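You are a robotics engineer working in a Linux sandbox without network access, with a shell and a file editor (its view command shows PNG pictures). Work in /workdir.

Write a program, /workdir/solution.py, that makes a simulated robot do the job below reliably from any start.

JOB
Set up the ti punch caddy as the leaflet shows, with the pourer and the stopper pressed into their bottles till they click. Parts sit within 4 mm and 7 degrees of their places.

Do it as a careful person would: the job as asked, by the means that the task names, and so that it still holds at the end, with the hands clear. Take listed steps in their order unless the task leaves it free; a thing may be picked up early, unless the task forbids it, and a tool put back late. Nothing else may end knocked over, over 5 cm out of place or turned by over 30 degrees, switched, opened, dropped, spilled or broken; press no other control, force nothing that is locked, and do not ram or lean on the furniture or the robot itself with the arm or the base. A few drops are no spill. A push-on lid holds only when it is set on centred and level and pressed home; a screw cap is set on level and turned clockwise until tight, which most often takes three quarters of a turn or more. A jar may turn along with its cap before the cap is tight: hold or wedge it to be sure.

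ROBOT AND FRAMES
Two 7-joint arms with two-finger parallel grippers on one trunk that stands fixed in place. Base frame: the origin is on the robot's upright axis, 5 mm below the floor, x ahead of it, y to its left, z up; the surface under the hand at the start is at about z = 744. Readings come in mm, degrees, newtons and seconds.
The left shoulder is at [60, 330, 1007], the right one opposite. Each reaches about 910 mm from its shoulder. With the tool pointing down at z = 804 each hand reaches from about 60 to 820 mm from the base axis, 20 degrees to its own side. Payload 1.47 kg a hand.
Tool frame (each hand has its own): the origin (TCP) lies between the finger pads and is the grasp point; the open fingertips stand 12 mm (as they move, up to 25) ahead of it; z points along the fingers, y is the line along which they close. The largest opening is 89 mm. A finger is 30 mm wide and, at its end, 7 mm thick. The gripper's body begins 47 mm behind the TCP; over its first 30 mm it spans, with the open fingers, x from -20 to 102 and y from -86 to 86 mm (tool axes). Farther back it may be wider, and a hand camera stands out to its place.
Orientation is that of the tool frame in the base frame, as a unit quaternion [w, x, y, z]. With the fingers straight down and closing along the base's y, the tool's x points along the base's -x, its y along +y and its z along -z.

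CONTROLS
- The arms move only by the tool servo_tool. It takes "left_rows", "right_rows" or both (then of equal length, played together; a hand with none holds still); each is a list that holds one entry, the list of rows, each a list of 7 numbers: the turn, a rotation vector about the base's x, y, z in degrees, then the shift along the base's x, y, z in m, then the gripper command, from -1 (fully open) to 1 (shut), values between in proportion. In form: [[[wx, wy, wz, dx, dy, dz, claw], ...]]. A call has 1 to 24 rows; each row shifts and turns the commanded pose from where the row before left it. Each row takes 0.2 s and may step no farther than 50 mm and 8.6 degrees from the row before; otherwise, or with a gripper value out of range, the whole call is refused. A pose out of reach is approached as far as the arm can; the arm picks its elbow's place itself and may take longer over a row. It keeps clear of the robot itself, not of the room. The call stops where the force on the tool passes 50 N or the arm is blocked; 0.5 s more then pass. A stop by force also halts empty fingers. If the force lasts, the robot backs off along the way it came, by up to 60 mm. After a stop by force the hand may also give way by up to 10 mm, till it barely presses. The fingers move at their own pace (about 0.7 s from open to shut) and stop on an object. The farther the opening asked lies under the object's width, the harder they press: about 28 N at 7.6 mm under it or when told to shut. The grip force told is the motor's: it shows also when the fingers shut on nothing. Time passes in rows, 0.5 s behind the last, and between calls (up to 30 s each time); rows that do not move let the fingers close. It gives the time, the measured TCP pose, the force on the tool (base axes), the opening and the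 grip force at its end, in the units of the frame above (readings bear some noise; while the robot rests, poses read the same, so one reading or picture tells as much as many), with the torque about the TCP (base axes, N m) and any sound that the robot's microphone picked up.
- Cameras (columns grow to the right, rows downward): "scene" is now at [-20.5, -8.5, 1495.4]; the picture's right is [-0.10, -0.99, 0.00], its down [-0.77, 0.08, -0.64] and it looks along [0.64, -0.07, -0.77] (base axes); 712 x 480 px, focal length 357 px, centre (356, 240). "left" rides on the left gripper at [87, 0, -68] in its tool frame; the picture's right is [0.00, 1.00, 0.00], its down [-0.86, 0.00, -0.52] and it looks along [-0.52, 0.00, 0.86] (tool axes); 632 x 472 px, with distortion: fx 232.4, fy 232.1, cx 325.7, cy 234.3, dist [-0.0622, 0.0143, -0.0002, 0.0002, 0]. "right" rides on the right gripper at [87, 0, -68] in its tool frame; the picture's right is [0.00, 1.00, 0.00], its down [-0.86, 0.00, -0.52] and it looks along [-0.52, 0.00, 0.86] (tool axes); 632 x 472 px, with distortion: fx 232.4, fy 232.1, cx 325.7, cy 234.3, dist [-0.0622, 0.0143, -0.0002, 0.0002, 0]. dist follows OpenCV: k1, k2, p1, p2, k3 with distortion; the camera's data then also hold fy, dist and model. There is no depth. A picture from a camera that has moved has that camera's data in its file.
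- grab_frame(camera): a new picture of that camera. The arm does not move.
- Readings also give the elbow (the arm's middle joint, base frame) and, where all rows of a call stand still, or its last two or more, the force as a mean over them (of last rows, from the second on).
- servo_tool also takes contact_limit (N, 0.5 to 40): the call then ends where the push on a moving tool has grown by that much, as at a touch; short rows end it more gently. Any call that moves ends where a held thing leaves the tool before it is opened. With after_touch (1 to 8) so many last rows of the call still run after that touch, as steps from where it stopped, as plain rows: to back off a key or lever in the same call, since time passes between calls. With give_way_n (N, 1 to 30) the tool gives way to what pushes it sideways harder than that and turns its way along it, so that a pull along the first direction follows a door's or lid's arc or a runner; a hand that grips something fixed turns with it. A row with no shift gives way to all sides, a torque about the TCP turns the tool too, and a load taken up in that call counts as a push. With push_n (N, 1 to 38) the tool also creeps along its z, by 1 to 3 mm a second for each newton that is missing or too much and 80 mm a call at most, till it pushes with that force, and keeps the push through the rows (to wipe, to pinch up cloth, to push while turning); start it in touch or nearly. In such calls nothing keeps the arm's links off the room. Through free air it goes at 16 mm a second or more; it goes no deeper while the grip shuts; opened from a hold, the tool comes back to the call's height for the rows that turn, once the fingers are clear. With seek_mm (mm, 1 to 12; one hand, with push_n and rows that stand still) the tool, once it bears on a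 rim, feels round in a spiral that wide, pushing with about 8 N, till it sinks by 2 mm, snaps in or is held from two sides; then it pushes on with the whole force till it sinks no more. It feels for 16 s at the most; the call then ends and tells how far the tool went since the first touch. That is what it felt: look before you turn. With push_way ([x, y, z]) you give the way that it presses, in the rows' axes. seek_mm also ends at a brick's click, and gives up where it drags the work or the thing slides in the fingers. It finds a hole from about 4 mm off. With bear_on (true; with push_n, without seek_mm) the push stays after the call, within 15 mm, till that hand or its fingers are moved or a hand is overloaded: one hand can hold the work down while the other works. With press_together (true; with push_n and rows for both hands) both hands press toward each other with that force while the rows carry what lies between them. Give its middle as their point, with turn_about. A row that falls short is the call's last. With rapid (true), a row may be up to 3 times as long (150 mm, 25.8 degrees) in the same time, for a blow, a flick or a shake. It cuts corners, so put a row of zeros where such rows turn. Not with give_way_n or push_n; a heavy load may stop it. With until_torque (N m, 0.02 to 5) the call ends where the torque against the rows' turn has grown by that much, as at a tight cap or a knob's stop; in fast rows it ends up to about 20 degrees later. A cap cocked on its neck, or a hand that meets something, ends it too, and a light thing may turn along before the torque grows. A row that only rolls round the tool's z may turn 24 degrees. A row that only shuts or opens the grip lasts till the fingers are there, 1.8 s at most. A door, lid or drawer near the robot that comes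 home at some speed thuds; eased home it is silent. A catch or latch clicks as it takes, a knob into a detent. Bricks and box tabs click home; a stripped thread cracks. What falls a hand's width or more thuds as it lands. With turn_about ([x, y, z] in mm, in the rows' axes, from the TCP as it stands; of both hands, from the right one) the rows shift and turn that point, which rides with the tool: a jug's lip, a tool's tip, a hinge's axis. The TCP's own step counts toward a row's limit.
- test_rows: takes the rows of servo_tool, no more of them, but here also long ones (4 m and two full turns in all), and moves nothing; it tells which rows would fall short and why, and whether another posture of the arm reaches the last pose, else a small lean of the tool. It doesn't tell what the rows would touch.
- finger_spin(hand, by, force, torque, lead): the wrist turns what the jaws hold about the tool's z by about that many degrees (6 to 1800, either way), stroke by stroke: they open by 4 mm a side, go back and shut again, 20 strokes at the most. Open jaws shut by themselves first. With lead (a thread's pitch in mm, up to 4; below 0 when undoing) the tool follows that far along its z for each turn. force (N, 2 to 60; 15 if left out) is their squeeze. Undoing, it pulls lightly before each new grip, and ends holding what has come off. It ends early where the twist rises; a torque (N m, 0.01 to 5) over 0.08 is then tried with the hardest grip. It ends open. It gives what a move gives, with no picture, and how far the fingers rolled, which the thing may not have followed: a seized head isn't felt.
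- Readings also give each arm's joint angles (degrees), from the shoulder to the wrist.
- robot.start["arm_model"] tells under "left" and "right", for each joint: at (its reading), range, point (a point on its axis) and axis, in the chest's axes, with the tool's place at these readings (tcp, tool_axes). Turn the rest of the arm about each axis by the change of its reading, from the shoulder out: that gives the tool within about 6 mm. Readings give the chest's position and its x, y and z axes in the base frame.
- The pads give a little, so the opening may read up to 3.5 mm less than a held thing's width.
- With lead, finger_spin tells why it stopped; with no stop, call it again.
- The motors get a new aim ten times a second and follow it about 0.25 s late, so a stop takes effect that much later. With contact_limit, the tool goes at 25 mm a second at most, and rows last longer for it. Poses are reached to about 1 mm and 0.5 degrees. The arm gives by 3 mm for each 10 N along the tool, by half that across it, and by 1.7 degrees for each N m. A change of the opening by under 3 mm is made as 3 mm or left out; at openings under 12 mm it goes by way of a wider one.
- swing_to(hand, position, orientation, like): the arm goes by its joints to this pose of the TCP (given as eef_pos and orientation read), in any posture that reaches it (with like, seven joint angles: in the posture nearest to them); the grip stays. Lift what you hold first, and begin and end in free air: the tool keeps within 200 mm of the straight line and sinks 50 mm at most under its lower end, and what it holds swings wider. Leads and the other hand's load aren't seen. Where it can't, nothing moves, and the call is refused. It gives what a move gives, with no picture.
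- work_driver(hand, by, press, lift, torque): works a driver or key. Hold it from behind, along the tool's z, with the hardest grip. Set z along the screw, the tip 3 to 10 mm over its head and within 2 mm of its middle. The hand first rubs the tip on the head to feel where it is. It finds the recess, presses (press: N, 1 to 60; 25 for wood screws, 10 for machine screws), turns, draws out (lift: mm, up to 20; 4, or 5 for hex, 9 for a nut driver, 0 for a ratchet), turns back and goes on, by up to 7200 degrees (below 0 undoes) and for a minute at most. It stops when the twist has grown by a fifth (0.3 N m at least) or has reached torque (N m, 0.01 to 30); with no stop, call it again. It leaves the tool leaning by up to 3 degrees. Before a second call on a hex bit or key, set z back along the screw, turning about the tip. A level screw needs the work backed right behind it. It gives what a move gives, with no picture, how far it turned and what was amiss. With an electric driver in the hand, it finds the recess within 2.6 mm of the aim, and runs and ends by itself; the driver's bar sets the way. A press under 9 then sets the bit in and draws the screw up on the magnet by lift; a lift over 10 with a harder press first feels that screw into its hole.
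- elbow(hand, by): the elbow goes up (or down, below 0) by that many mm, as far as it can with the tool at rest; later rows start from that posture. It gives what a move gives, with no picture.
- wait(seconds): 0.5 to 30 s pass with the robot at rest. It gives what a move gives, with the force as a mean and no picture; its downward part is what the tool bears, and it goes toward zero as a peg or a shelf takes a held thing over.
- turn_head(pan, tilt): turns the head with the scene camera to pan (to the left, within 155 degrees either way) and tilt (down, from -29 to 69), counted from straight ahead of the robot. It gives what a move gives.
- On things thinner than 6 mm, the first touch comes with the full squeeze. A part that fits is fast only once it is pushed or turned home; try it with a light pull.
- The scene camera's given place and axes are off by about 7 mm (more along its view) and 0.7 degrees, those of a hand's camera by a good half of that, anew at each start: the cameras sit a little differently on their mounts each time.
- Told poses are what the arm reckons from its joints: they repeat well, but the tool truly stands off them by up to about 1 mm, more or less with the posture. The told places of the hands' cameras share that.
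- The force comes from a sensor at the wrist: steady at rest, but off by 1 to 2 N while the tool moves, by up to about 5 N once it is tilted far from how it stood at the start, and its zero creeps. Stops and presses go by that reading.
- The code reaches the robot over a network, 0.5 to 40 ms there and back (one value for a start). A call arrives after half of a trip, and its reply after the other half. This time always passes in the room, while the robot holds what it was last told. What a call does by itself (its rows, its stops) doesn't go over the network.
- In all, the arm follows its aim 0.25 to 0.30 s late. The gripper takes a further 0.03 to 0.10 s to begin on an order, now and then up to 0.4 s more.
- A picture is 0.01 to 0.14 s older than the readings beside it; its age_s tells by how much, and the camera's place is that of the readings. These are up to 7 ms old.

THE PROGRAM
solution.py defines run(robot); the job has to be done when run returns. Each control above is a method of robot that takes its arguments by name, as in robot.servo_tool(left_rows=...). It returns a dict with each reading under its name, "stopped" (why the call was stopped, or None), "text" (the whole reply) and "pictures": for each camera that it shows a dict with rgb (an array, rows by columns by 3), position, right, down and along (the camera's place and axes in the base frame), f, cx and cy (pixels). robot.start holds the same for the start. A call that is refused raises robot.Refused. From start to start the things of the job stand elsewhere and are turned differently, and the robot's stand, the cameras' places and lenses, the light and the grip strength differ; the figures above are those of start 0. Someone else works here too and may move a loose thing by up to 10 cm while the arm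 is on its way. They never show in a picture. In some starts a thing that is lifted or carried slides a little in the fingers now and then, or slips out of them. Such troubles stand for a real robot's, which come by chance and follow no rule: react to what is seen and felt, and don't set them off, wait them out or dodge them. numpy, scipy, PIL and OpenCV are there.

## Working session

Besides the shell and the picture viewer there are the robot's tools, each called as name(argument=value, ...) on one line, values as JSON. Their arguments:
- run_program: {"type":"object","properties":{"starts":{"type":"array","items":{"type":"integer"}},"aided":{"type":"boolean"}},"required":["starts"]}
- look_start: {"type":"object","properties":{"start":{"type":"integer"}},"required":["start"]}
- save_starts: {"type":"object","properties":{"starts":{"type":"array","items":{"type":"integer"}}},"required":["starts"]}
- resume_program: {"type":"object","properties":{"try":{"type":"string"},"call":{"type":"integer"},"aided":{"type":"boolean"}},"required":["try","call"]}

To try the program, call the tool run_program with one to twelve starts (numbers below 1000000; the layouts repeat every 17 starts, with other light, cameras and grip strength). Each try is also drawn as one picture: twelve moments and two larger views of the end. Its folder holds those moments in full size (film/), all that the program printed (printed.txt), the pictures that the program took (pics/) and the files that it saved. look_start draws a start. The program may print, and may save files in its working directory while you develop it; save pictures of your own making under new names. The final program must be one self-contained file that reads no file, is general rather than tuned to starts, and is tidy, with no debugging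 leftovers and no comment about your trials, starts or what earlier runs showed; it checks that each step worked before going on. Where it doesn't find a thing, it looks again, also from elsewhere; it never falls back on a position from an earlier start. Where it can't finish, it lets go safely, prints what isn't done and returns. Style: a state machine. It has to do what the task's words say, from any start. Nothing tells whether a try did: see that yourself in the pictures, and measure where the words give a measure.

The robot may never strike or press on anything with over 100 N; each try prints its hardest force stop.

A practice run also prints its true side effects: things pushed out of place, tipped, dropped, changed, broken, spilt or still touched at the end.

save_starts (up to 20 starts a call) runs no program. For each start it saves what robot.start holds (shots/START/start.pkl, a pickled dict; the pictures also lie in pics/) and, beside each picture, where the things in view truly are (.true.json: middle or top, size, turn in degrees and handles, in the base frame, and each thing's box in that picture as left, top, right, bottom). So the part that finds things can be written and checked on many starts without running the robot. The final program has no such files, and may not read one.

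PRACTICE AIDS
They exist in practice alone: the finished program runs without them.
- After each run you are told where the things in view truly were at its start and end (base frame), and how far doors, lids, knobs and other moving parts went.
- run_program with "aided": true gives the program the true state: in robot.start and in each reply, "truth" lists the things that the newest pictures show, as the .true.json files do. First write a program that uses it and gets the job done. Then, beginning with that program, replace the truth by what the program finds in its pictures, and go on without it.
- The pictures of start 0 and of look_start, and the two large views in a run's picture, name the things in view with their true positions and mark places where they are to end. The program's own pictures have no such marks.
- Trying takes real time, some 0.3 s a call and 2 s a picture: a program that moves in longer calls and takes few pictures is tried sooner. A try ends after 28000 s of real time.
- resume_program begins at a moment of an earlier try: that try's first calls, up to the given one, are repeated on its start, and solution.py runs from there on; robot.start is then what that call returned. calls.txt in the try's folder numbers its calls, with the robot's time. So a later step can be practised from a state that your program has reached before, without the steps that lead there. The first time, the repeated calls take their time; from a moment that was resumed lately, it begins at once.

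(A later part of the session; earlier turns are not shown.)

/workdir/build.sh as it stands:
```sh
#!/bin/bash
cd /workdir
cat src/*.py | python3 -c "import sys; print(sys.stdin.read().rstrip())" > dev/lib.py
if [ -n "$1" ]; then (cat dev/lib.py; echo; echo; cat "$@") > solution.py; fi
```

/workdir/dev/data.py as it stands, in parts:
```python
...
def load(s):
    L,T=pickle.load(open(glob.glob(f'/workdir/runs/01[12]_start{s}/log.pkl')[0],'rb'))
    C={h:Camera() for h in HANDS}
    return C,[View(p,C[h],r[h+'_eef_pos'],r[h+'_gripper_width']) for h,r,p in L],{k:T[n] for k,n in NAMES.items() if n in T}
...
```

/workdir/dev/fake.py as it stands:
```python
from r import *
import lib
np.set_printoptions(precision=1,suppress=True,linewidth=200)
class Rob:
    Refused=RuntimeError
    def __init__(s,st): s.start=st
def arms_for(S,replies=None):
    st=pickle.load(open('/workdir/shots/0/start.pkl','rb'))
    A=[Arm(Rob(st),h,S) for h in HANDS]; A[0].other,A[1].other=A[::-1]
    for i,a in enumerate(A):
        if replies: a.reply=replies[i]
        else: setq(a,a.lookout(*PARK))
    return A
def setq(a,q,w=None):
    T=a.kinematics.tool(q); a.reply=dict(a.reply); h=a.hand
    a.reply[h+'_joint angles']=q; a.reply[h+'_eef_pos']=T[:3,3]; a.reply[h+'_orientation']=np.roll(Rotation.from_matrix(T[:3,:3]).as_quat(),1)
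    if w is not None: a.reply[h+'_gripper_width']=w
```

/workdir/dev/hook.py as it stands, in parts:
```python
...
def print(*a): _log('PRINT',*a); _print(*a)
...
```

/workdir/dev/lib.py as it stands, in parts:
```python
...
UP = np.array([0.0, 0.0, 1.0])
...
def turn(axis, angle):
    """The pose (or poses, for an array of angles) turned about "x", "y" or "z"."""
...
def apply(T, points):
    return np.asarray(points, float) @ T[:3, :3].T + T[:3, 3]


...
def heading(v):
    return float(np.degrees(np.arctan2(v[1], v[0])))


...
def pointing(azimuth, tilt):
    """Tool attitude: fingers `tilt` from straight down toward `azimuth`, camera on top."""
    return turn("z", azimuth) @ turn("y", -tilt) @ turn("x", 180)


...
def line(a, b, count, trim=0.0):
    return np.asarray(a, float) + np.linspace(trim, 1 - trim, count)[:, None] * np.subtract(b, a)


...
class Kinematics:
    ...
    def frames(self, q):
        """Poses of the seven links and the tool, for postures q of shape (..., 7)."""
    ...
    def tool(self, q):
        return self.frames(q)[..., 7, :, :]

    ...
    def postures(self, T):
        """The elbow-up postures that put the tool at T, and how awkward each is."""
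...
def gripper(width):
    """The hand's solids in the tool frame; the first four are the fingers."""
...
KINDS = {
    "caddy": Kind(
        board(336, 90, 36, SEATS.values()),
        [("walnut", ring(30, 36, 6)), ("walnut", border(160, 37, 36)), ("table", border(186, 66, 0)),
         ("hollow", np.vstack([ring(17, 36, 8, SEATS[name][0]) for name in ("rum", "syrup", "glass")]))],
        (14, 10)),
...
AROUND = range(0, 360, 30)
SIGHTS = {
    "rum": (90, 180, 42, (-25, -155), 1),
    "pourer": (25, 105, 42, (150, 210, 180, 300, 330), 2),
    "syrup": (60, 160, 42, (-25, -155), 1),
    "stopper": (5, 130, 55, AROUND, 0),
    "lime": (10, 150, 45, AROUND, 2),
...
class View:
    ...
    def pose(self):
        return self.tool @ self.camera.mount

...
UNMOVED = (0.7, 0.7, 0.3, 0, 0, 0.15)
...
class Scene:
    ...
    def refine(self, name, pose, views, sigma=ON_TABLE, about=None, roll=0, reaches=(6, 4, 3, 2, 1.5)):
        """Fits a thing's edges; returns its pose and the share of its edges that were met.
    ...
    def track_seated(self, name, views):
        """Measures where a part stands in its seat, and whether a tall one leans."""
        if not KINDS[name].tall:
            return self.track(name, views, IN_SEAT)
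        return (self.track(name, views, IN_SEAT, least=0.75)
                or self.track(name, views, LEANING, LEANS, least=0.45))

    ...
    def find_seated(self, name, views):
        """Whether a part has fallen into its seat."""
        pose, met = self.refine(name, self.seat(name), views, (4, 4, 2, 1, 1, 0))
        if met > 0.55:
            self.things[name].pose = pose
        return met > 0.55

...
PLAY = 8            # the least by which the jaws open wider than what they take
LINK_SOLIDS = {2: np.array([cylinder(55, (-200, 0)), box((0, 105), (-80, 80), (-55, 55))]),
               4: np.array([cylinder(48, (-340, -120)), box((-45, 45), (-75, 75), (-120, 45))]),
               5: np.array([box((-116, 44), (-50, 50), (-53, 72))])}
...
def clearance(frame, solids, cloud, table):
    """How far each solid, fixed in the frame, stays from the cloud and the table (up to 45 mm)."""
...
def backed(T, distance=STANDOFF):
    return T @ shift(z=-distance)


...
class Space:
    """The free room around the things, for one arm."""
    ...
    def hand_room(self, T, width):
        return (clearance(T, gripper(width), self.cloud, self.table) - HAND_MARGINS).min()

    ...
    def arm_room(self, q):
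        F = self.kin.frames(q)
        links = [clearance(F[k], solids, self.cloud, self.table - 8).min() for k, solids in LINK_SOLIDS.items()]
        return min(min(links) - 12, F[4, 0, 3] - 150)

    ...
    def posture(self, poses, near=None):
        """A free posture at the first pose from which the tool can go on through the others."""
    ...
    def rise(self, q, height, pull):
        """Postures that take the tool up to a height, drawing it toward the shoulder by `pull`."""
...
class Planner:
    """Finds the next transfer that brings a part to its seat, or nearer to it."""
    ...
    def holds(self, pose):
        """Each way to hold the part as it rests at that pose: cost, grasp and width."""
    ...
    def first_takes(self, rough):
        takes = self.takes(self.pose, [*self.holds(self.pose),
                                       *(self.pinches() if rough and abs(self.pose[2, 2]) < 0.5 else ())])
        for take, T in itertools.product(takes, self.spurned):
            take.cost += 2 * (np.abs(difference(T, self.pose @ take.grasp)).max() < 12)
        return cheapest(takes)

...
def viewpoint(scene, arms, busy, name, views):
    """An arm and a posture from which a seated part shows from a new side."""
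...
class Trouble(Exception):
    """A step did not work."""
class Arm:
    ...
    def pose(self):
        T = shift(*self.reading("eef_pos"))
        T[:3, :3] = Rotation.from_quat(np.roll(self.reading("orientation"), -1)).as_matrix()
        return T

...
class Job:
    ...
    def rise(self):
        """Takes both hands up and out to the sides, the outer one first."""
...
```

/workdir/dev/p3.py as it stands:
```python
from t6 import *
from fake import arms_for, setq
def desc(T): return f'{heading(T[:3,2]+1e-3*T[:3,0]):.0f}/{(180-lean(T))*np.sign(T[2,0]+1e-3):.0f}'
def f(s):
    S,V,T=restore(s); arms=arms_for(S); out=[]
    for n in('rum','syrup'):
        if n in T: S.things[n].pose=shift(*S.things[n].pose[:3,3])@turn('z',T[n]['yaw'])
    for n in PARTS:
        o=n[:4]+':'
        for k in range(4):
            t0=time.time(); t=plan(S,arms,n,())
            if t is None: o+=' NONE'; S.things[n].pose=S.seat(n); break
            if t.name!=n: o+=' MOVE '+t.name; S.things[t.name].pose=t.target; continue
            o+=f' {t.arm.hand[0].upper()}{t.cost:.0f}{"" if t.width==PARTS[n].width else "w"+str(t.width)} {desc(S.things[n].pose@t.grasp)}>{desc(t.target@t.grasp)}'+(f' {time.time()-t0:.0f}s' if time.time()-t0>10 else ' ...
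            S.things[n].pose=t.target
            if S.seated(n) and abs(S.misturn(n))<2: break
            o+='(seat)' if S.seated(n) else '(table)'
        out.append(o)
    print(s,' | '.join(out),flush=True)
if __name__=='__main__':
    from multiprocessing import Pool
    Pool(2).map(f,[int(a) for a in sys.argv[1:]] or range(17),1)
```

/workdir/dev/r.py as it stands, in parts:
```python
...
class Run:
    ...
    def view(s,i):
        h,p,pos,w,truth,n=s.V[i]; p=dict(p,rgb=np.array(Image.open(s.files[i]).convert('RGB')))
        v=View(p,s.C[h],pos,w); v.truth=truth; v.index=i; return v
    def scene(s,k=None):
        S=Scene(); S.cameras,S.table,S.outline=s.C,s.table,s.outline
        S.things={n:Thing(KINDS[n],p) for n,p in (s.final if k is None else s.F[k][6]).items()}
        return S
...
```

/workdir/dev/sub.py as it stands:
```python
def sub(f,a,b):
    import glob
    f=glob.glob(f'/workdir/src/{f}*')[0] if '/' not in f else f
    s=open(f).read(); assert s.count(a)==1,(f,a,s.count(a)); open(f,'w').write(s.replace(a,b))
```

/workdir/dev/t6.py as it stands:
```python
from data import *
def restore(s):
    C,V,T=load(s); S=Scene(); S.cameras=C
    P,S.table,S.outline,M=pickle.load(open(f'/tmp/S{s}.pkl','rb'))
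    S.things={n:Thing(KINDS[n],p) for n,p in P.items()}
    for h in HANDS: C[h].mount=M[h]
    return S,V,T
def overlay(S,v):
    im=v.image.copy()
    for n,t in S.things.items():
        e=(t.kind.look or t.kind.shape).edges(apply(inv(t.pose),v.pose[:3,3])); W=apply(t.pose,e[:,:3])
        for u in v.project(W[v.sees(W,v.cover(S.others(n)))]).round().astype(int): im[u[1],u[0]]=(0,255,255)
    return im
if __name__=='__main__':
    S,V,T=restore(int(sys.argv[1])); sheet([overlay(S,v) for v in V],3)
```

```bash
cd /workdir && cat dev/r.py | head -40; cat > dev/p6.py <<'EOF'
from fake import *
R=Run('036_start50'); S=R.scene(); arms=arms_for(S,R.replies if hasattr(R,'replies') else pickle.load(open('/workdir/runs/036_start50/log.pkl','rb'))[-1])
a=arms[0]; sp=Space(S,a,[None])
print(a.joints, a.pose, a.width, 'hand',sp.hand_room(a.pose,a.width),'arm',sp.arm_room(a.joints))
for n,t in S.things.items():
    c=apply(t.pose,t.kind.shape.cloud); F=a.kinematics.frames(a.joints)
    print(n, clearance(a.pose,gripper(a.width),c,0).round(), [clearance(F[k],s,c,0).min().round() for k,s in LINK_SOLIDS.items()])
for pull in (0,.6,1.3):
    ch=[sp.rise(a.joints,a.pose[2,3]+h,pull) for h in (20,40,60,90,150,220)]
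    print(pull,[None if c is None else (round(sp.hand_room(sp.kin.tool(c[-1]),a.width)),round(sp.arm_room(c[-1]))) for c in ch])
EOF
cd dev && python3 p6.py; cd ..; ./T 50 "INSPECT pourer" 0 900 9 | grep -n "fit .* pourer" | awk '{print $5,$6,$7,$8,$9,$10}' | tail -3; grep -E "fit [0-9]+ pourer" runs/036_start50/log.txt | awk '{k=$1; for(i=1;i<=NF;i++) if($i=="met") m=$(i+1); if(m>b[k]){b[k]=m; l[k]=$0}} END{for(k in l) print l[k]}' | sort -t[ -k2 -n | cut -c1-170
```

```text
from data import *
from PIL import Image
class Run:
    def __init__(s,tag):
        s.d=sorted(glob.glob(f'/workdir/runs/*{tag}' if '_' in tag else f'/workdir/runs/*_start{tag}'))[-1]
        s.V,s.F,s.M,s.table,s.outline,s.final,s.replies=pickle.load(open(s.d+'/log.pkl','rb'))
        s.files=[f for f in sorted(glob.glob(s.d+'/pics/*.png'),key=lambda f:int(f.split('/')[-1].split('_')[0])) if '/000_' not in f and 'scene' not in f]
        s.C={h:Camera() for h in HANDS}
        for h in HANDS: s.C[h].mount=s.M[h]
    @lru_cache(24)
    def view(s,i):
        h,p,pos,w,truth,n=s.V[i]; p=dict(p,rgb=np.array(Image.open(s.files[i]).convert('RGB')))
        v=View(p,s.C[h],pos,w); v.truth=truth; v.index=i; return v
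    def scene(s,k=None):
        S=Scene(); S.cameras,S.table,S.outline=s.C,s.table,s.outline
        S.things={n:Thing(KINDS[n],p) for n,p in (s.final if k is None else s.F[k][6]).items()}
        return S
    def crops(s,k,size=260,last=3,pose=None):
        name,p0,vi,a,kw,res,_=s.F[k]; S=s.scene(k); out=[]; P=res[0] if pose is None else pose
        for i in vi[-last:]:
            v=s.view(i); e=(KINDS[name].look or KINDS[name].shape).edges(apply(inv(P),v.pose[:3,3])); W=apply(P,e[:,:3])
            ok=v.sees(W,v.cover(S.others(name))); uv=v.project(W[ok] if ok.sum()>3 else W)
            im=crop(v,uv,size,sc=min(5,size/(np.ptp(np.clip(v.project(W),0,632),axis=0).max()+30))); cv2.putText(im,f'{k} {name} v{i}',(3,14),0,.45,(255,255,255)); out.append(im)
        return out
if __name__=='__main__':
    ims=[]
    for a in sys.argv[1:]:
        tag,ks=a.split(':'); R=Run(tag)
        for k in ks.split(','): ims+=[R.view(int(k[1:])).image] if k[0]=='v' else R.crops(int(k))
    sheet(ims,min(len(ims),5 if ims[0].shape[0]<400 else 2))
[ -9.1 -49.4  -1.4 146.9   6.6  48.1 -13.3] [[   0.8   -0.     0.6  420.1]
 [  -0.    -1.    -0.   380.4]
 [   0.6   -0.    -0.8 1110. ]
 [   0.     0.     0.     1. ]] 88.8 hand 40.0 arm 33.0
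caddy [45. 45. 45. 45. 45. 45. 45. 45. 45. 45. 45. 45. 45.] [np.float64(45.0), np.float64(45.0), np.float64(45.0)]
leaflet [45. 45. 45. 45. 45. 45. 45. 45. 45. 45. 45. 45. 45.] [np.float64(45.0), np.float64(45.0), np.float64(45.0)]
block [45. 45. 45. 45. 45. 45. 45. 45. 45. 45. 45. 45. 45.] [np.float64(45.0), np.float64(45.0), np.float64(45.0)]
rum [45. 45. 45. 45. 45. 45. 45. 45. 45. 45. 45. 45. 45.] [np.float64(45.0), np.float64(45.0), np.float64(45.0)]
syrup [45. 45. 45. 45. 45. 45. 45. 45. 45. 45. 45. 45. 45.] [np.float64(45.0), np.float64(45.0), np.float64(45.0)]
lime [45. 45. 45. 45. 45. 45. 45. 45. 45. 45. 45. 45. 45.] [np.float64(45.0), np.float64(45.0), np.float64(45.0)]
stopper [45. 45. 45. 45. 45. 45. 45. 45. 45. 45. 45. 45. 45.] [np.float64(45.0), np.float64(45.0), np.float64(45.0)]
pourer [45. 45. 45. 45. 45. 45. 45. 45. 45. 45. 45. 45. 45.] [np.float64(45.0), np.float64(45.0), np.float64(45.0)]
stick [45. 45. 45. 45. 45. 45. 45. 45. 45. 45. 45. 45. 45.] [np.float64(45.0), np.float64(45.0), np.float64(45.0)]
glass [45. 45. 45. 45. 45. 45. 45. 45. 45. 45. 45. 45. 45.] [np.float64(45.0), np.float64(45.0), np.float64(45.0)]
0 [(40, 33), (40, 33), (40, 33), (40, 33), (40, 33), (40, 33)]
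0.6 [(40, 33), (40, 33), (40, 32), (40, 15), (40, -21), (40, -63)]
1.3 [(40, 33), (40, 17), (40, -9), (40, -48), (40, -125), (40, -216)]
pourer [105 106 107] d [
pourer [105 106 107] d [-0.
pourer [105 106 107] d [-0.
[34 42s]   fit 30 pourer [7, 8, 9] d [-4.  -0.5 -0.   0.  -0.   1.2] met 0.80 ev 0.78 TRUE-err [ 0.  -0.2 -1.5] yaw -0 tilt 90/90
[71 121s]   fit 45 pourer [15] d [-0.8  0.3 -0.   0.   0.   2.6] met 0.81 ev 0.92 TRUE-err [-0.7  0.  -1.6] yaw -1 tilt 90/90
[77 129s]   fit 59 pourer [16] d [-0.6  1.3  9.3 -0.3 -0.3  0.2] met 0.75 ev 0.73 TRUE-err [-1.5  0.2 -4.6] yaw -2 tilt 90/90
[80 133s]   fit 70 pourer [17] d [-0.1  0.1  5.7 -2.6  2.6  0. ] met 0.72 ev 0.60 TRUE-err [ 0.8 -0.5 -3.1] yaw -3 tilt 90/90
[87 142s]   fit 74 pourer [18] d [ 0.2 -0.3 -0.   0.  -0.   2.7] met 0.88 ev 0.89 TRUE-err [-0.3 -1.4 -1.6] yaw -0 tilt 90/90
[91 146s]   fit 81 pourer [19] d [ 0.1 -0.  -0.  -0.   0.  -0.2] met 0.71 ev 0.89 TRUE-err [-0.2 -1.4 -1.6] yaw -0 tilt 90/90
[97 155s]   fit 90 pourer [20] d [-0.3  0.1  0.1  0.1 -0.1  0. ] met 0.86 ev 0.91 TRUE-err [-0.6 -1.2 -1.1] yaw -0 tilt 90/90
[102 160s]   fit 91 pourer [21] d [-0.1 -0.4  0.9  0.   0.1  0. ] met 0.97 ev 0.88 TRUE-err [-0.7  2.  -1. ] yaw 2 tilt 0/0
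[128 196s]   fit 93 pourer [22, 23, 24] d [ 0.5 -0.5  1.1 -0.  -0.1  0. ] met 0.94 ev 0.65 TRUE-err [ 0.5 -0.9 -1.1] yaw -0 tilt 0/0
[136 208s]   fit 124 pourer [25] d [ 0.2 -0.3  0.3 -0.1  0.1 -0. ] met 0.78 ev 0.44 TRUE-err [ 0.7 -1.1 -0.5] yaw 0 tilt 0/0
[154 230s]   fit 125 pourer [26, 27, 28] d [ 0.8 -0.9  1.3 -0.  -0.   0. ] met 0.97 ev 0.45 TRUE-err [ 0.3 -1.4 -0.8] yaw -0 tilt 0/0
[160 242s]   fit 156 pourer [29] d [-0.4  0.3 -0.   0.  -0.   0. ] met 0.95 ev 0.10 TRUE-err [-0.1 -1.  -0.5] yaw -0 tilt 0/0
[172 254s]   fit 157 pourer [30] d [ 0.2 -0.4 -0.2  0.  -0.   0. ] met 0.95 ev 0.10 TRUE-err [ 0.1 -1.5  0.3] yaw -0 tilt 0/0
[449 651s]   fit 781 pourer [74, 75, 76] d [-0.6  1.2 -1.2  0.2  0.   0. ] met 0.87 ev 0.42 TRUE-err [ 0.1 -0.4 -1.4] yaw -0 tilt 0/0
[588 875s]   fit 818 pourer [102, 103, 104] d [-0.1  0.4 -0.5  0.3  0.1 -0. ] met 0.83 ev 0.50 TRUE-err [-0.  -0.1 -2.1] yaw -1 tilt 1/0
[607 898s]   fit 821 pourer [105, 106, 107] d [ 0.4 -0.9  0.3 -0.1  0.   0. ] met 0.99 ev 0.41 TRUE-err [ 0.4 -1.  -1.9] yaw -1 tilt 0/0
```

```bash
cd /workdir && cat > dev/p6.py <<'EOF'
from fake import *
import time
R=Run('036_start50'); S=R.scene(); arms=arms_for(S,R.replies)
a=arms[0]; sp=Space(S,a,[None])
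for vi in (94,108):
    v=R.view(vi); print(R.V[vi][5], v.tool[:3,3], v.width)
    Q,aw=a.kinematics.postures(v.tool); q=Q[aw.argmin()]
    print(q,'hand',sp.hand_room(v.tool,v.width),'arm',sp.arm_room(q))
    for qq in (a.parked,q):
        setq(a,qq,v.width); t=time.time()
        try: o=viewpoint(S,arms,a,'lime',[v]); print(o[0].hand,o[1],o[0].kinematics.tool(o[1])[:3,3])
        except Trouble as e: print(e)
        print(time.time()-t)
EOF
cd dev && python3 p6.py
```

```text
557 [662.9 284.6 856.4] 66.8
[  7.3  43.8  -0.3  70.5  -7.4  78.7 -30. ] hand 9.73586815575052 arm 33.0
no camera gets a view of the lime
0.1755990982055664
no camera gets a view of the lime
0.17142915725708008
609 [546.1 404.1 904.4] 88.8
[ 54.7  28.5 -72.  157.9 -22.8 -54.6  34.5] hand 37.895947784587314 arm 33.0
no camera gets a view of the lime
0.16446661949157715
no camera gets a view of the lime
0.1640017032623291
```

```bash
cd /workdir && cat > dev/p6.py <<'EOF'
from fake import *
R=Run('036_start50'); S=R.scene(); arms=arms_for(S,R.replies)
name='lime'; pose=S.things[name].pose
height, distance, elevation, bearings, _ = SIGHTS[name]; middle=apply(pose,height*UP)
print(pose, {n:t.pose[:3,3] for n,t in S.things.items()})
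for n in ('syrup','glass','stopper'):
    tr=cKDTree(apply(S.things[n].pose,KINDS[n].shape.cloud))
    print(n,[round(tr.query(line(middle,middle+150*apply(turn('z',b)@turn('y',-elevation),(1,0,0)),20))[0].min()) for b in AROUND])
for arm in arms:
  sp=Space(S,arm)
  for bearing in AROUND:
    out=[]
    for scale,swerve,tilt in itertools.product((1,1.5),range(-75,76,25),range(0,81,20)):
        way=apply(turn('z',bearing)@turn('y',-elevation),(1,0,0)); eye=middle+scale*distance*way
        T=pointing(heading(eye-arm.kinematics.shoulder)+swerve,tilt); camera=T@S.cameras[arm.hand].mount; T[:3,3]=eye-camera[:3,3]
        x,y,z=-way@camera[:3,:3]
        if abs(x)<.7*z and -.5*z<y<.05*z: out.append((scale,swerve,tilt,round(min(sp.hand_room(T,w) for w in (0,88))),sp.posture([T]) is not None))
    print(arm.hand,bearing,len(out),sum(o[3]>14 for o in out),sum(o[4] for o in out),[o for o in out if o[3]>14 and o[4]][:4])
EOF
cd dev && python3 p6.py
```

```text
[[  0.8   0.6  -0.  657.1]
 [ -0.6   0.8   0.  294.7]
 [  0.    0.    1.  773.6]
 [  0.    0.    0.    1. ]] {'caddy': array([648.9, 313.9, 740. ]), 'leaflet': array([443.1,  57.4, 740.3]), 'block': array([833. ,  66.2, 739.8]), 'rum': array([603.6, 426.6, 753.4]), 'syrup': array([630.4, 357.7, 757.8]), 'lime': array([657.1, 294.7, 773.6]), 'stopper': array([630.4, 357.7, 881.9]), 'pourer': array([603.7, 426.1, 923.5]), 'stick': array([702.4, 179.9, 746.3]), 'glass': array([682.3, 230.8, 762.5])}
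syrup [48, 47, 34, 9, 2, 20, 42, 48, 48, 48, 48, 48]
glass [38, 46, 46, 46, 46, 46, 46, 44, 26, 2, 5, 15]
stopper [96, 82, 57, 26, 10, 41, 70, 90, 100, 104, 104, 103]
left 0 2 1 2 [(1.5, -50, 0, 40, True)]
left 30 3 2 3 [(1.5, -25, 0, 24, True), (1.5, 75, 0, 40, True)]
left 60 3 0 3 []
left 90 6 0 6 []
left 120 7 0 7 []
left 150 8 0 8 []
left 180 12 0 6 []
left 210 8 0 0 []
left 240 8 1 1 [(1.5, -50, 0, 31, True)]
left 270 4 1 2 [(1.5, 75, 60, 15, True)]
left 300 1 0 1 []
left 330 1 1 1 [(1, -75, 0, 15, True)]
right 0 0 0 0 []
right 30 0 0 0 []
right 60 0 0 0 []
right 90 0 0 0 []
right 120 2 0 0 []
right 150 4 0 0 []
right 180 10 1 1 []
right 210 9 0 0 []
right 240 8 0 0 []
right 270 9 3 3 [(1.5, 25, 60, 22, True)]
right 300 5 0 0 []
right 330 2 1 0 []
```

```bash
cd /workdir && cat > dev/p7.py <<'EOF'
from fake import *
from p3 import desc
import time
R=Run('036_start103'); S=R.scene(); arms=arms_for(S,R.replies); a=arms[0]
print({n:t.pose[:3,3] for n,t in S.things.items()})
c=apply(S.things['leaflet'].pose,KINDS['leaflet'].shape.cloud); top=c[c[:,2]>c[:,2].max()-10]; print(top.min(0),top.max(0))
P=Planner(S,arms,'glass'); sp=P.spaces[a]
H=list(P.holds(P.pose)); print(len(H))
for cost,g,w in H:
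    T=P.pose@g; d=np.linalg.norm(backed(T,247)[:3,3]-a.kinematics.shoulder)
    Q,aw=a.kinematics.postures(T)
    if len(Q): print(desc(T),T[2,0]>0,round(d),'hand',round(sp.hand_room(T,w+PLAY)),len(Q),'aw',aw.min().round(1),'room',max(sp.arm_room(q) for q in Q).round(),Q[aw.argmin()])
t=P.first_takes(False); print(len(t),[x.cost for x in t])
EOF
cd dev && python3 p7.py
```

```text
{'caddy': array([575.2, 293.1, 746.2]), 'leaflet': array([402.6, 238.1, 745.9]), 'block': array([797. , 391. , 746.5]), 'rum': array([554.3, 413.2, 760.4]), 'lime': array([579.4, 273.3, 779.7]), 'stopper': array([566.4, 339.9, 888.9]), 'pourer': array([554.2, 412.4, 930.8]), 'stick': array([700.5, 523.5, 750.5]), 'glass': array([916.8, 354.4, 746.3]), 'syrup': array([566.7, 339.3, 764.3])}
[ 326.6   23.4 1010.9] [ 376.4  440.5 1010.9]
312
-0/45 True 679 hand 40 45 aw 0.0 room -28.0 [-2.1 70.5  1.  51.6  2.6 12.9 -4.5]
15/45 True 685 hand 40 39 aw 0.1 room -33.0 [  3.4  71.8  -9.3  48.5 -15.   17.4  31.5]
30/45 True 705 hand 40 22 aw 1.5 room -51.0 [  8.   79.2 -19.6  33.6 -15.4  32.5  51. ]
-15/45 True 688 hand 40 37 aw 0.2 room -38.0 [ -7.7  72.5  11.   46.7  17.3  19.8 -37.5]
-15/-45 False 688 hand 4 31 aw 1.0 room -38.0 [ -3.7  72.4   2.5  45.6  30.8  21.6 136.5]
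-0/-45 False 679 hand 5 30 aw 1.5 room -30.0 [ 10.4  74.  -24.1  47.8  47.6  19.  153. ]
15/-45 False 685 hand 5 28 aw 1.0 room -33.0 [  -1.3   71.8    0.1   47.2  -30.7   19.4 -141. ]
30/-45 False 705 hand 4 22 aw 2.1 room -51.0 [   6.9   79.   -15.9   33.3  -20.1   33.  -127.5]
-0/60 True 642 hand 29 114 aw 0.0 room -37.0 [ -4.2  72.2   3.2  60.   -5.9 -12.1   1.5]
15/60 True 650 hand 29 88 aw 0.6 room -38.0 [ 17.1  76.9 -33.2  58.8  15.3  -5.9  24. ]
30/60 True 676 hand 29 45 aw 0.8 room -41.0 [  7.2  73.3 -14.3  46.9 -64.7  22.1  93. ]
-30/60 True 684 hand 29 39 aw 0.8 room -43.0 [-12.5  74.9  17.3  44.5  58.5  25.4 -91.5]
-15/60 True 654 hand 29 78 aw 0.8 room -36.0 [ -6.3  71.7  13.5  49.7  73.5   8.1 -93. ]
-30/-60 False 684 hand -19 39 aw 0.8 room -43.0 [-10.1  74.5  11.   43.9  65.5  27.6  87. ]
-15/-60 False 654 hand -18 68 aw 0.7 room -36.0 [-6.3 71.7 13.5 49.7 73.5  8.1 87. ]
-0/-60 False 642 hand -19 99 aw 0.8 room -37.0 [  0.4  74.4   9.2  49.   61.5  -7.9 112.5]
15/-60 False 650 hand -18 73 aw 0.8 room -38.0 [ -1.   71.8  -6.9  48.7 -81.4   7.  -87. ]
30/-60 False 676 hand -20 45 aw 0.7 room -41.0 [  7.2  73.3 -14.3  46.9 -64.7  22.1 -87. ]
-0/75 True 628 hand -9 103 aw 0.0 room -54.0 [ -3.1  84.6   0.9  50.8  -5.4 -30.5   3. ]
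15/75 True 636 hand -9 101 aw 1.5 room -35.0 [ 20.6  94.5 -46.9  46.2  49.9 -18.3   9. ]
30/75 True 667 hand -9 34 aw 1.5 room -45.0 [   4.7   74.8   -2.4   48.4 -111.    34.6  127.5]
-30/75 True 675 hand -9 32 aw 1.4 room -45.0 [ -11.4   76.9    8.8   45.5  100.4   35.2 -124.5]
-15/75 True 641 hand -9 66 aw 1.9 room -35.0 [  -4.8   72.1    2.9   51.1  132.1   24.  -142.5]
-30/-75 False 675 hand -38 32 aw 0.9 room -45.0 [-11.4  76.9   8.8  45.5 100.4  35.2  55.5]
-15/-75 False 641 hand -38 66 aw 1.1 room -35.0 [ -7.9  72.7   9.6  50.2 128.9  21.5  34.5]
-0/-75 False 628 hand -38 88 aw 1.3 room -54.0 [   4.    86.4  -22.8   49.6   -6.9  -31.  -151.5]
15/-75 False 636 hand -38 97 aw 1.2 room -35.0 [   2.6   72.4   -6.5   49.9 -137.9   20.1  -30. ]
30/-75 False 667 hand -38 34 aw 0.8 room -45.0 [   9.    75.6  -13.1   47.7 -102.7   30.4  -51. ]
0/90 True 639 hand -22 40 aw 3.8 room -43.0 [-26.7  84.6  47.7  55.8 155.1  34.8 151.5]
15/90 True 648 hand -22 19 aw 3.2 room -44.0 [  -1.1   74.4    5.2   57.1 -158.2   45.   159. ]
30/90 True 678 hand -22 19 aw 1.9 room -44.0 [   8.2   80.9   -5.6   46.3 -125.8   48.   144. ]
-30/90 True 687 hand -22 17 aw 2.0 room -52.0 [ -12.6   83.6    7.2   41.8  118.8   49.  -139.5]
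-15/90 True 653 hand -22 21 aw 2.6 room -44.0 [  -2.5   75.3   -6.3   56.1  153.4   46.5 -154.5]
-30/-90 False 687 hand -63 17 aw 1.2 room -52.0 [-12.6  83.6   7.2  41.8 118.8  49.   40.5]
-15/-90 False 653 hand -63 30 aw 1.3 room -44.0 [-11.   75.9   9.8  54.5 143.9  42.   18. ]
-0/-90 False 639 hand -63 42 aw 2.8 room -43.0 [-25.8  83.6  45.5  56.  156.2  35.4 -27. ]
15/-90 False 648 hand -63 34 aw 1.4 room -44.0 [   6.8   75.    -9.3   55.9 -150.4   41.5  -13.5]
30/-90 False 678 hand -63 19 aw 1.1 room -44.0 [  10.9   81.5  -12.3   45.8 -120.5   45.6  -34.5]
0 []
```

```bash
cd /workdir && cat >> dev/p7.py <<'EOF'
print()
for cost,g,w in H:
    T=P.pose@g
    Q,aw=a.kinematics.postures(T)
    if len(Q) and desc(T) in('-0/45','15/45','-0/60'):
      for q in Q[np.argsort([-sp.arm_room(q) for q in Q])[:12:3]]:
        F=a.kinematics.frames(q)
        print(desc(T),q,F[2,:3,3],F[3,:3,3],F[4,:3,3],{n:[clearance(F[k],s,apply(t.pose,t.kind.shape.cloud),0).round().tolist() for k,s in LINK_SOLIDS.items()] for n,t in S.things.items() if n in('leaflet','pourer')})
EOF
cd dev && python3 p7.py | tail -12
```

```text
-0/45 [-0.  70.6 -2.6 51.3 10.4 13.2 -9. ] [ 336.5  330.  1104.4] [ 353.9  332.4 1054.9] [685.4 342.5 939.5] {'leaflet': [[34.0, -16.0], [45.0, 45.0], [45.0]], 'pourer': [[45.0, 45.0], [35.0, 3.0], [45.0]]}
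-0/45 [-1.4 70.5 -0.2 51.5  5.2 13.  -6. ] [ 336.3  336.9 1104.8] [ 353.8  337.5 1055.3] [685.1 346.4 939.2] {'leaflet': [[34.0, -17.0], [45.0, 45.0], [45.0]], 'pourer': [[45.0, 45.0], [30.0, -1.0], [45.0]]}
-0/45 [-2.8 70.6  2.2 51.6  0.  12.9 -3. ] [ 336.1  343.7 1104.7] [ 353.6  342.5 1055.3] [684.8 350.4 938.9] {'leaflet': [[34.0, -19.0], [45.0, 45.0], [45.0]], 'pourer': [[45.0, 45.0], [25.0, 1.0], [45.0]]}
-0/45 [  3.   71.1  -8.   50.7  21.2  14.1 -15. ] [ 336.9  315.6 1102.2] [ 354.1  322.  1053. ] [686.6 334.7 940.7] {'leaflet': [[33.0, -21.0], [45.0, 45.0], [45.0]], 'pourer': [[45.0, 45.0], [45.0, 12.0], [45.0]]}
15/45 [ -0.3  71.7  -2.   47.5 -27.4  18.9  37.5] [ 338.3  331.3 1099.2] [ 354.7  333.3 1049.4] [691.4 341.9 950. ] {'leaflet': [[29.0, -21.0], [45.0, 45.0], [45.0]], 'pourer': [[45.0, 45.0], [38.0, 29.0], [45.0]]}
15/45 [ -1.3  71.8   0.1  47.2 -30.7  19.4  39. ] [ 338.3  336.3 1098.8] [ 354.8  336.5 1048.9] [691.9 343.6 950.8] {'leaflet': [[29.0, -23.0], [45.0, 45.0], [45.0]], 'pourer': [[45.0, 45.0], [35.0, 30.0], [45.0]]}
15/45 [ -2.4  71.9   2.5  46.8 -34.2  20.   40.5] [ 338.4  341.5 1098.2] [ 354.7  339.9 1048.3] [692.3 345.3 951.7] {'leaflet': [[28.0, -25.0], [45.0, 45.0], [45.0]], 'pourer': [[45.0, 45.0], [33.0, 30.0], [45.0]]}
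15/45 [  5.   72.  -12.4  48.8  -9.2  17.   28.5] [ 337.7  305.8 1097.9] [ 354.4  315.6 1049.1] [689.6 331.  945.4] {'leaflet': [[29.0, -26.0], [45.0, 45.0], [45.0]], 'pourer': [[45.0, 45.0], [45.0, 23.0], [45.0]]}
-0/60 [ -4.3  72.6  -0.5  58.6 -20.2 -11.8  18. ] [ 338.8  351.  1095. ] [ 354.5  352.6 1044.9] [662.3 377.9 877.8] {'leaflet': [[25.0, -25.0], [45.0, 45.0], [45.0]], 'pourer': [[45.0, 45.0], [-8.0, -13.0], [45.0]]}
-0/60 [ -4.3  72.5   0.2  59.  -17.6 -11.9  15. ] [ 338.7  350.8 1095.5] [ 354.5  351.8 1045.4] [661.7 374.1 876.8] {'leaflet': [[25.0, -26.0], [45.0, 45.0], [45.0]], 'pourer': [[45.0, 45.0], [-6.0, -13.0], [45.0]]}
-0/60 [ -4.2  72.2   2.5  59.9  -8.5 -12.1   4.5] [ 338.4  350.4 1096.6] [ 354.5  349.2 1046.6] [660.5 360.3 874.8] {'leaflet': [[26.0, -26.0], [45.0, 45.0], [45.0]], 'pourer': [[45.0, 45.0], [-2.0, -14.0], [45.0]]}
-0/60 [ -4.2  72.3   2.2  59.8  -9.8 -12.1   6. ] [ 338.4  350.4 1096.5] [ 354.5  349.6 1046.5] [660.6 362.3 874.9] {'leaflet': [[26.0, -26.0], [45.0, 45.0], [45.0]], 'pourer': [[45.0, 45.0], [-3.0, -14.0], [45.0]]}
```

save_starts(starts=[35,52,69,86,137,154,171,188,205,222,239,256,273,290,67,84,101,118,152,169])

```text
shots/35: start.pkl, pics/000_scene.true.json, pics/000_right.true.json, pics/000_left.true.json
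shots/52: start.pkl, pics/000_scene.true.json, pics/000_right.true.json, pics/000_left.true.json
shots/69: start.pkl, pics/000_scene.true.json, pics/000_right.true.json, pics/000_left.true.json
shots/86: start.pkl, pics/000_scene.true.json, pics/000_right.true.json, pics/000_left.true.json
shots/137: start.pkl, pics/000_scene.true.json, pics/000_right.true.json, pics/000_left.true.json
shots/154: start.pkl, pics/000_scene.true.json, pics/000_right.true.json, pics/000_left.true.json
shots/171: start.pkl, pics/000_scene.true.json, pics/000_right.true.json, pics/000_left.true.json
shots/188: start.pkl, pics/000_scene.true.json, pics/000_right.true.json, pics/000_left.true.json
shots/205: start.pkl, pics/000_scene.true.json, pics/000_right.true.json, pics/000_left.true.json
shots/222: start.pkl, pics/000_scene.true.json, pics/000_right.true.json, pics/000_left.true.json
shots/239: start.pkl, pics/000_scene.true.json, pics/000_right.true.json, pics/000_left.true.json
shots/256: start.pkl, pics/000_scene.true.json, pics/000_right.true.json, pics/000_left.true.json
shots/273: start.pkl, pics/000_scene.true.json, pics/000_right.true.json, pics/000_left.true.json
shots/290: start.pkl, pics/000_scene.true.json, pics/000_right.true.json, pics/000_left.true.json
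shots/67: start.pkl, pics/000_scene.true.json, pics/000_right.true.json, pics/000_left.true.json
shots/84: start.pkl, pics/000_scene.true.json, pics/000_right.true.json, pics/000_left.true.json
shots/101: start.pkl, pics/000_scene.true.json, pics/000_right.true.json, pics/000_left.true.json
shots/118: start.pkl, pics/000_scene.true.json, pics/000_right.true.json, pics/000_left.true.json
shots/152: start.pkl, pics/000_scene.true.json, pics/000_right.true.json, pics/000_left.true.json
shots/169: start.pkl, pics/000_scene.true.json, pics/000_right.true.json, pics/000_left.true.json
```

```bash
cd /workdir && cat > dev/lay.py <<'EOF'
import json,glob,collections
D=collections.defaultdict(lambda:collections.defaultdict(list))
for d in glob.glob('/workdir/shots/*'):
    s=int(d.split('/')[-1]); T={}
    for f in glob.glob(d+'/pics/*.true.json'):
        j=json.load(open(f)); j=j if isinstance(j,list) else j.get('things',j)
        for t in j: T[t['name']]=t
    c=T.get('punch caddy'); D[s%17][c and tuple(round(x) for x in c['centre'][:2])].append(s)
for k in sorted(D): print(k,{a:sorted(b) for a,b in D[k].items()})
EOF
python3 dev/lay.py
```

```text
0 {(623, 356): [17], (635, 257): [0]}
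1 {(746, 390): [1, 18, 35, 52, 86, 137, 154, 188, 205, 222, 239, 256, 273, 290], (575, 292): [69], (746, 391): [171]}
2 {(754, 233): [2]}
3 {(675, 57): [3]}
4 {(737, 133): [4]}
5 {(742, 46): [5]}
6 {(637, 8): [6, 23, 40]}
7 {(724, 57): [7]}
8 {(740, 158): [8]}
9 {(759, -75): [9]}
10 {(722, -49): [10]}
11 {(717, 96): [11]}
12 {(654, 172): [12]}
13 {(730, 247): [13]}
14 {(709, -40): [14]}
15 {(711, -196): [15]}
16 {(754, -265): [67, 84], (649, 314): [16, 33, 50, 101, 118, 152, 169]}
```

save_starts(starts=[340,342,343,344,345,346,347,348,349,350,351,352,353,354,355,357,359,360,361,362])

```text
shots/340: start.pkl, pics/000_scene.true.json, pics/000_right.true.json, pics/000_left.true.json
shots/342: start.pkl, pics/000_scene.true.json, pics/000_right.true.json, pics/000_left.true.json
shots/343: start.pkl, pics/000_scene.true.json, pics/000_right.true.json, pics/000_left.true.json
shots/344: start.pkl, pics/000_scene.true.json, pics/000_right.true.json, pics/000_left.true.json
shots/345: start.pkl, pics/000_scene.true.json, pics/000_right.true.json, pics/000_left.true.json
shots/346: start.pkl, pics/000_scene.true.json, pics/000_right.true.json, pics/000_left.true.json
shots/347: start.pkl, pics/000_scene.true.json, pics/000_right.true.json, pics/000_left.true.json
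shots/348: start.pkl, pics/000_scene.true.json, pics/000_right.true.json, pics/000_left.true.json
shots/349: start.pkl, pics/000_scene.true.json, pics/000_right.true.json, pics/000_left.true.json
shots/350: start.pkl, pics/000_scene.true.json, pics/000_right.true.json, pics/000_left.true.json
shots/351: start.pkl, pics/000_scene.true.json, pics/000_right.true.json, pics/000_left.true.json
shots/352: start.pkl, pics/000_scene.true.json, pics/000_right.true.json, pics/000_left.true.json
shots/353: start.pkl, pics/000_scene.true.json, pics/000_right.true.json, pics/000_left.true.json
shots/354: start.pkl, pics/000_scene.true.json, pics/000_right.true.json, pics/000_left.true.json
shots/355: start.pkl, pics/000_scene.true.json, pics/000_right.true.json, pics/000_left.true.json
shots/357: start.pkl, pics/000_scene.true.json, pics/000_right.true.json, pics/000_left.true.json
shots/359: start.pkl, pics/000_scene.true.json, pics/000_right.true.json, pics/000_left.true.json
shots/360: start.pkl, pics/000_scene.true.json, pics/000_right.true.json, pics/000_left.true.json
shots/361: start.pkl, pics/000_scene.true.json, pics/000_right.true.json, pics/000_left.true.json
shots/362: start.pkl, pics/000_scene.true.json, pics/000_right.true.json, pics/000_left.true.json
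```

save_starts(starts=[363,364,365,366,367,368,369,370,371,372,374,376,377,378,379,380,381,382,383,384])

```text
shots/363: start.pkl, pics/000_scene.true.json, pics/000_right.true.json, pics/000_left.true.json
shots/364: start.pkl, pics/000_scene.true.json, pics/000_right.true.json, pics/000_left.true.json
shots/365: start.pkl, pics/000_scene.true.json, pics/000_right.true.json, pics/000_left.true.json
shots/366: start.pkl, pics/000_scene.true.json, pics/000_right.true.json, pics/000_left.true.json
shots/367: start.pkl, pics/000_scene.true.json, pics/000_right.true.json, pics/000_left.true.json
shots/368: start.pkl, pics/000_scene.true.json, pics/000_right.true.json, pics/000_left.true.json
shots/369: start.pkl, pics/000_scene.true.json, pics/000_right.true.json, pics/000_left.true.json
shots/370: start.pkl, pics/000_scene.true.json, pics/000_right.true.json, pics/000_left.true.json
shots/371: start.pkl, pics/000_scene.true.json, pics/000_right.true.json, pics/000_left.true.json
shots/372: start.pkl, pics/000_scene.true.json, pics/000_right.true.json, pics/000_left.true.json
shots/374: start.pkl, pics/000_scene.true.json, pics/000_right.true.json, pics/000_left.true.json
shots/376: start.pkl, pics/000_scene.true.json, pics/000_right.true.json, pics/000_left.true.json
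shots/377: start.pkl, pics/000_scene.true.json, pics/000_right.true.json, pics/000_left.true.json
shots/378: start.pkl, pics/000_scene.true.json, pics/000_right.true.json, pics/000_left.true.json
shots/379: start.pkl, pics/000_scene.true.json, pics/000_right.true.json, pics/000_left.true.json
shots/380: start.pkl, pics/000_scene.true.json, pics/000_right.true.json, pics/000_left.true.json
shots/381: start.pkl, pics/000_scene.true.json, pics/000_right.true.json, pics/000_left.true.json
shots/382: start.pkl, pics/000_scene.true.json, pics/000_right.true.json, pics/000_left.true.json
shots/383: start.pkl, pics/000_scene.true.json, pics/000_right.true.json, pics/000_left.true.json
shots/384: start.pkl, pics/000_scene.true.json, pics/000_right.true.json, pics/000_left.true.json
```

save_starts(starts=[385,386,387,388,389,391,393,394,395,396,397,398,399,400,401,402,403,404,405,406])

```text
shots/385: start.pkl, pics/000_scene.true.json, pics/000_right.true.json, pics/000_left.true.json
shots/386: start.pkl, pics/000_scene.true.json, pics/000_right.true.json, pics/000_left.true.json
shots/387: start.pkl, pics/000_scene.true.json, pics/000_right.true.json, pics/000_left.true.json
shots/388: start.pkl, pics/000_scene.true.json, pics/000_right.true.json, pics/000_left.true.json
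shots/389: start.pkl, pics/000_scene.true.json, pics/000_right.true.json, pics/000_left.true.json
shots/391: start.pkl, pics/000_scene.true.json, pics/000_right.true.json, pics/000_left.true.json
shots/393: start.pkl, pics/000_scene.true.json, pics/000_right.true.json, pics/000_left.true.json
shots/394: start.pkl, pics/000_scene.true.json, pics/000_right.true.json, pics/000_left.true.json
shots/395: start.pkl, pics/000_scene.true.json, pics/000_right.true.json, pics/000_left.true.json
shots/396: start.pkl, pics/000_scene.true.json, pics/000_right.true.json, pics/000_left.true.json
shots/397: start.pkl, pics/000_scene.true.json, pics/000_right.true.json, pics/000_left.true.json
shots/398: start.pkl, pics/000_scene.true.json, pics/000_right.true.json, pics/000_left.true.json
shots/399: start.pkl, pics/000_scene.true.json, pics/000_right.true.json, pics/000_left.true.json
shots/400: start.pkl, pics/000_scene.true.json, pics/000_right.true.json, pics/000_left.true.json
shots/401: start.pkl, pics/000_scene.true.json, pics/000_right.true.json, pics/000_left.true.json
shots/402: start.pkl, pics/000_scene.true.json, pics/000_right.true.json, pics/000_left.true.json
shots/403: start.pkl, pics/000_scene.true.json, pics/000_right.true.json, pics/000_left.true.json
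shots/404: start.pkl, pics/000_scene.true.json, pics/000_right.true.json, pics/000_left.true.json
shots/405: start.pkl, pics/000_scene.true.json, pics/000_right.true.json, pics/000_left.true.json
shots/406: start.pkl, pics/000_scene.true.json, pics/000_right.true.json, pics/000_left.true.json
```

```bash
cd /workdir && python3 dev/lay.py; du -sh shots runs; df -h . | tail -1
```

```text
0 {(635, 257): [0, 340, 357, 391], (623, 356): [17, 374]}
1 {(746, 390): [1, 18, 35, 52, 86, 137, 154, 188, 205, 222, 239, 256, 273, 290], (575, 292): [69], (746, 391): [171]}
2 {(754, 233): [2, 342, 359, 376, 393]}
3 {(675, 57): [3, 343, 360, 377, 394]}
4 {(737, 133): [4, 344, 361, 395], (737, 132): [378]}
5 {(742, 46): [5, 345, 362, 379, 396]}
6 {(637, 8): [6, 23, 40, 346, 363, 380, 397]}
7 {(724, 57): [7, 364, 381, 398], (724, 56): [347]}
8 {(740, 158): [8, 348, 365, 382, 399]}
9 {(759, -75): [9, 383, 400], (759, -175): [349, 366]}
10 {(666, -6): [350, 367, 401], (722, -49): [10, 384]}
11 {(717, 96): [11, 351, 368, 385, 402]}
12 {(654, 172): [12, 352, 369, 386, 403]}
13 {(730, 247): [13, 353, 370, 387, 404]}
14 {(709, -40): [14, 354, 371, 388, 405]}
15 {(711, -196): [15, 355, 372, 389, 406]}
16 {(754, -265): [67, 84], (649, 314): [16, 33, 50, 101, 118, 152, 169]}
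406M	shots
2.8G	runs
/dev/vda        252G  5.4G   76G   7% /
```

```bash
cd /workdir && cat dev/t6.py | head -30; cat > /tmp/e.py <<'EOF'
from sub import sub
sub('60','''    def visitable(self, posture, width):
        """Whether the arm has a way to the posture, and from there back to where it parks."""
        return bool(self.route(self.arm.joints, posture, width, margin=10)
                    and self.route(posture, self.arm.parked, width, margin=10))
''','''    def way_to(self, goal, load=None):
        """The roomiest route from where the arm is; an empty hand may go by way of where it parks."""
        arm = self.arm
        for margin, stops in itertools.product((None, 9, 2), [[goal]] if load else [[goal], [arm.parked, goal]]):
            legs = [self.route(a, b, arm.width, load, margin) for a, b in zip((arm.joints, *stops), stops)]
            if all(legs):
                return sum(legs, [])
        raise Trouble(f"the {arm.hand} arm has no free way")

    def visitable(self, posture, width):
        """Whether the arm has a way from where it parks to the posture, and back."""
        return all(self.route(*ends, width, margin=10) for ends in itertools.permutations((self.arm.parked, posture)))
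''')
sub('70','''            routes = (space.route(self.joints, posture, self.width, load, margin) for margin in (None, 9, 2))
            route = next(filter(None, routes), None)
            if route is None:
                raise Trouble(f"the {self.hand} arm has no free way")
            for stop in route:
''','''            for stop in space.way_to(posture, load):
''')
sub('60','''    for bearing, scale, arm, swerve, tilt in itertools.product(
            AROUND, (1, 1.5), arms, range(-75, 76, 25), range(0, 81, 20)):
        way = apply(turn("z", heading(pose[:, 0]) + bearing) @ turn("y", -elevation), (1, 0, 0))
''','''    for bearing, (scale, steeper), arm, swerve, tilt in itertools.product(
            AROUND, ((1, 0), (1.5, 0), (1.8, 18)), arms, range(-75, 76, 25), range(0, 81, 20)):
        way = apply(turn("z", heading(pose[:, 0]) + bearing) @ turn("y", -elevation - steeper), (1, 0, 0))
''')
sub('50','''        return ((seated and self.track_seated(name, views)) or (known and self.find_seated(name, views))
''','''        if seated and self.refine(name, self.things[name].pose, views, UNMOVED)[1] > 0.8:
            return True
        return ((seated and self.track_seated(name, views)) or (known and self.find_seated(name, views))
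''')
EOF
PYTHONPATH=dev python3 /tmp/e.py && ./build.sh dev/hook.py
```

```text
from data import *
def restore(s):
    C,V,T=load(s); S=Scene(); S.cameras=C
    P,S.table,S.outline,M=pickle.load(open(f'/tmp/S{s}.pkl','rb'))
    S.things={n:Thing(KINDS[n],p) for n,p in P.items()}
    for h in HANDS: C[h].mount=M[h]
    return S,V,T
def overlay(S,v):
    im=v.image.copy()
    for n,t in S.things.items():
        e=(t.kind.look or t.kind.shape).edges(apply(inv(t.pose),v.pose[:3,3])); W=apply(t.pose,e[:,:3])
        for u in v.project(W[v.sees(W,v.cover(S.others(n)))]).round().astype(int): im[u[1],u[0]]=(0,255,255)
    return im
if __name__=='__main__':
    S,V,T=restore(int(sys.argv[1])); sheet([overlay(S,v) for v in V],3)
```

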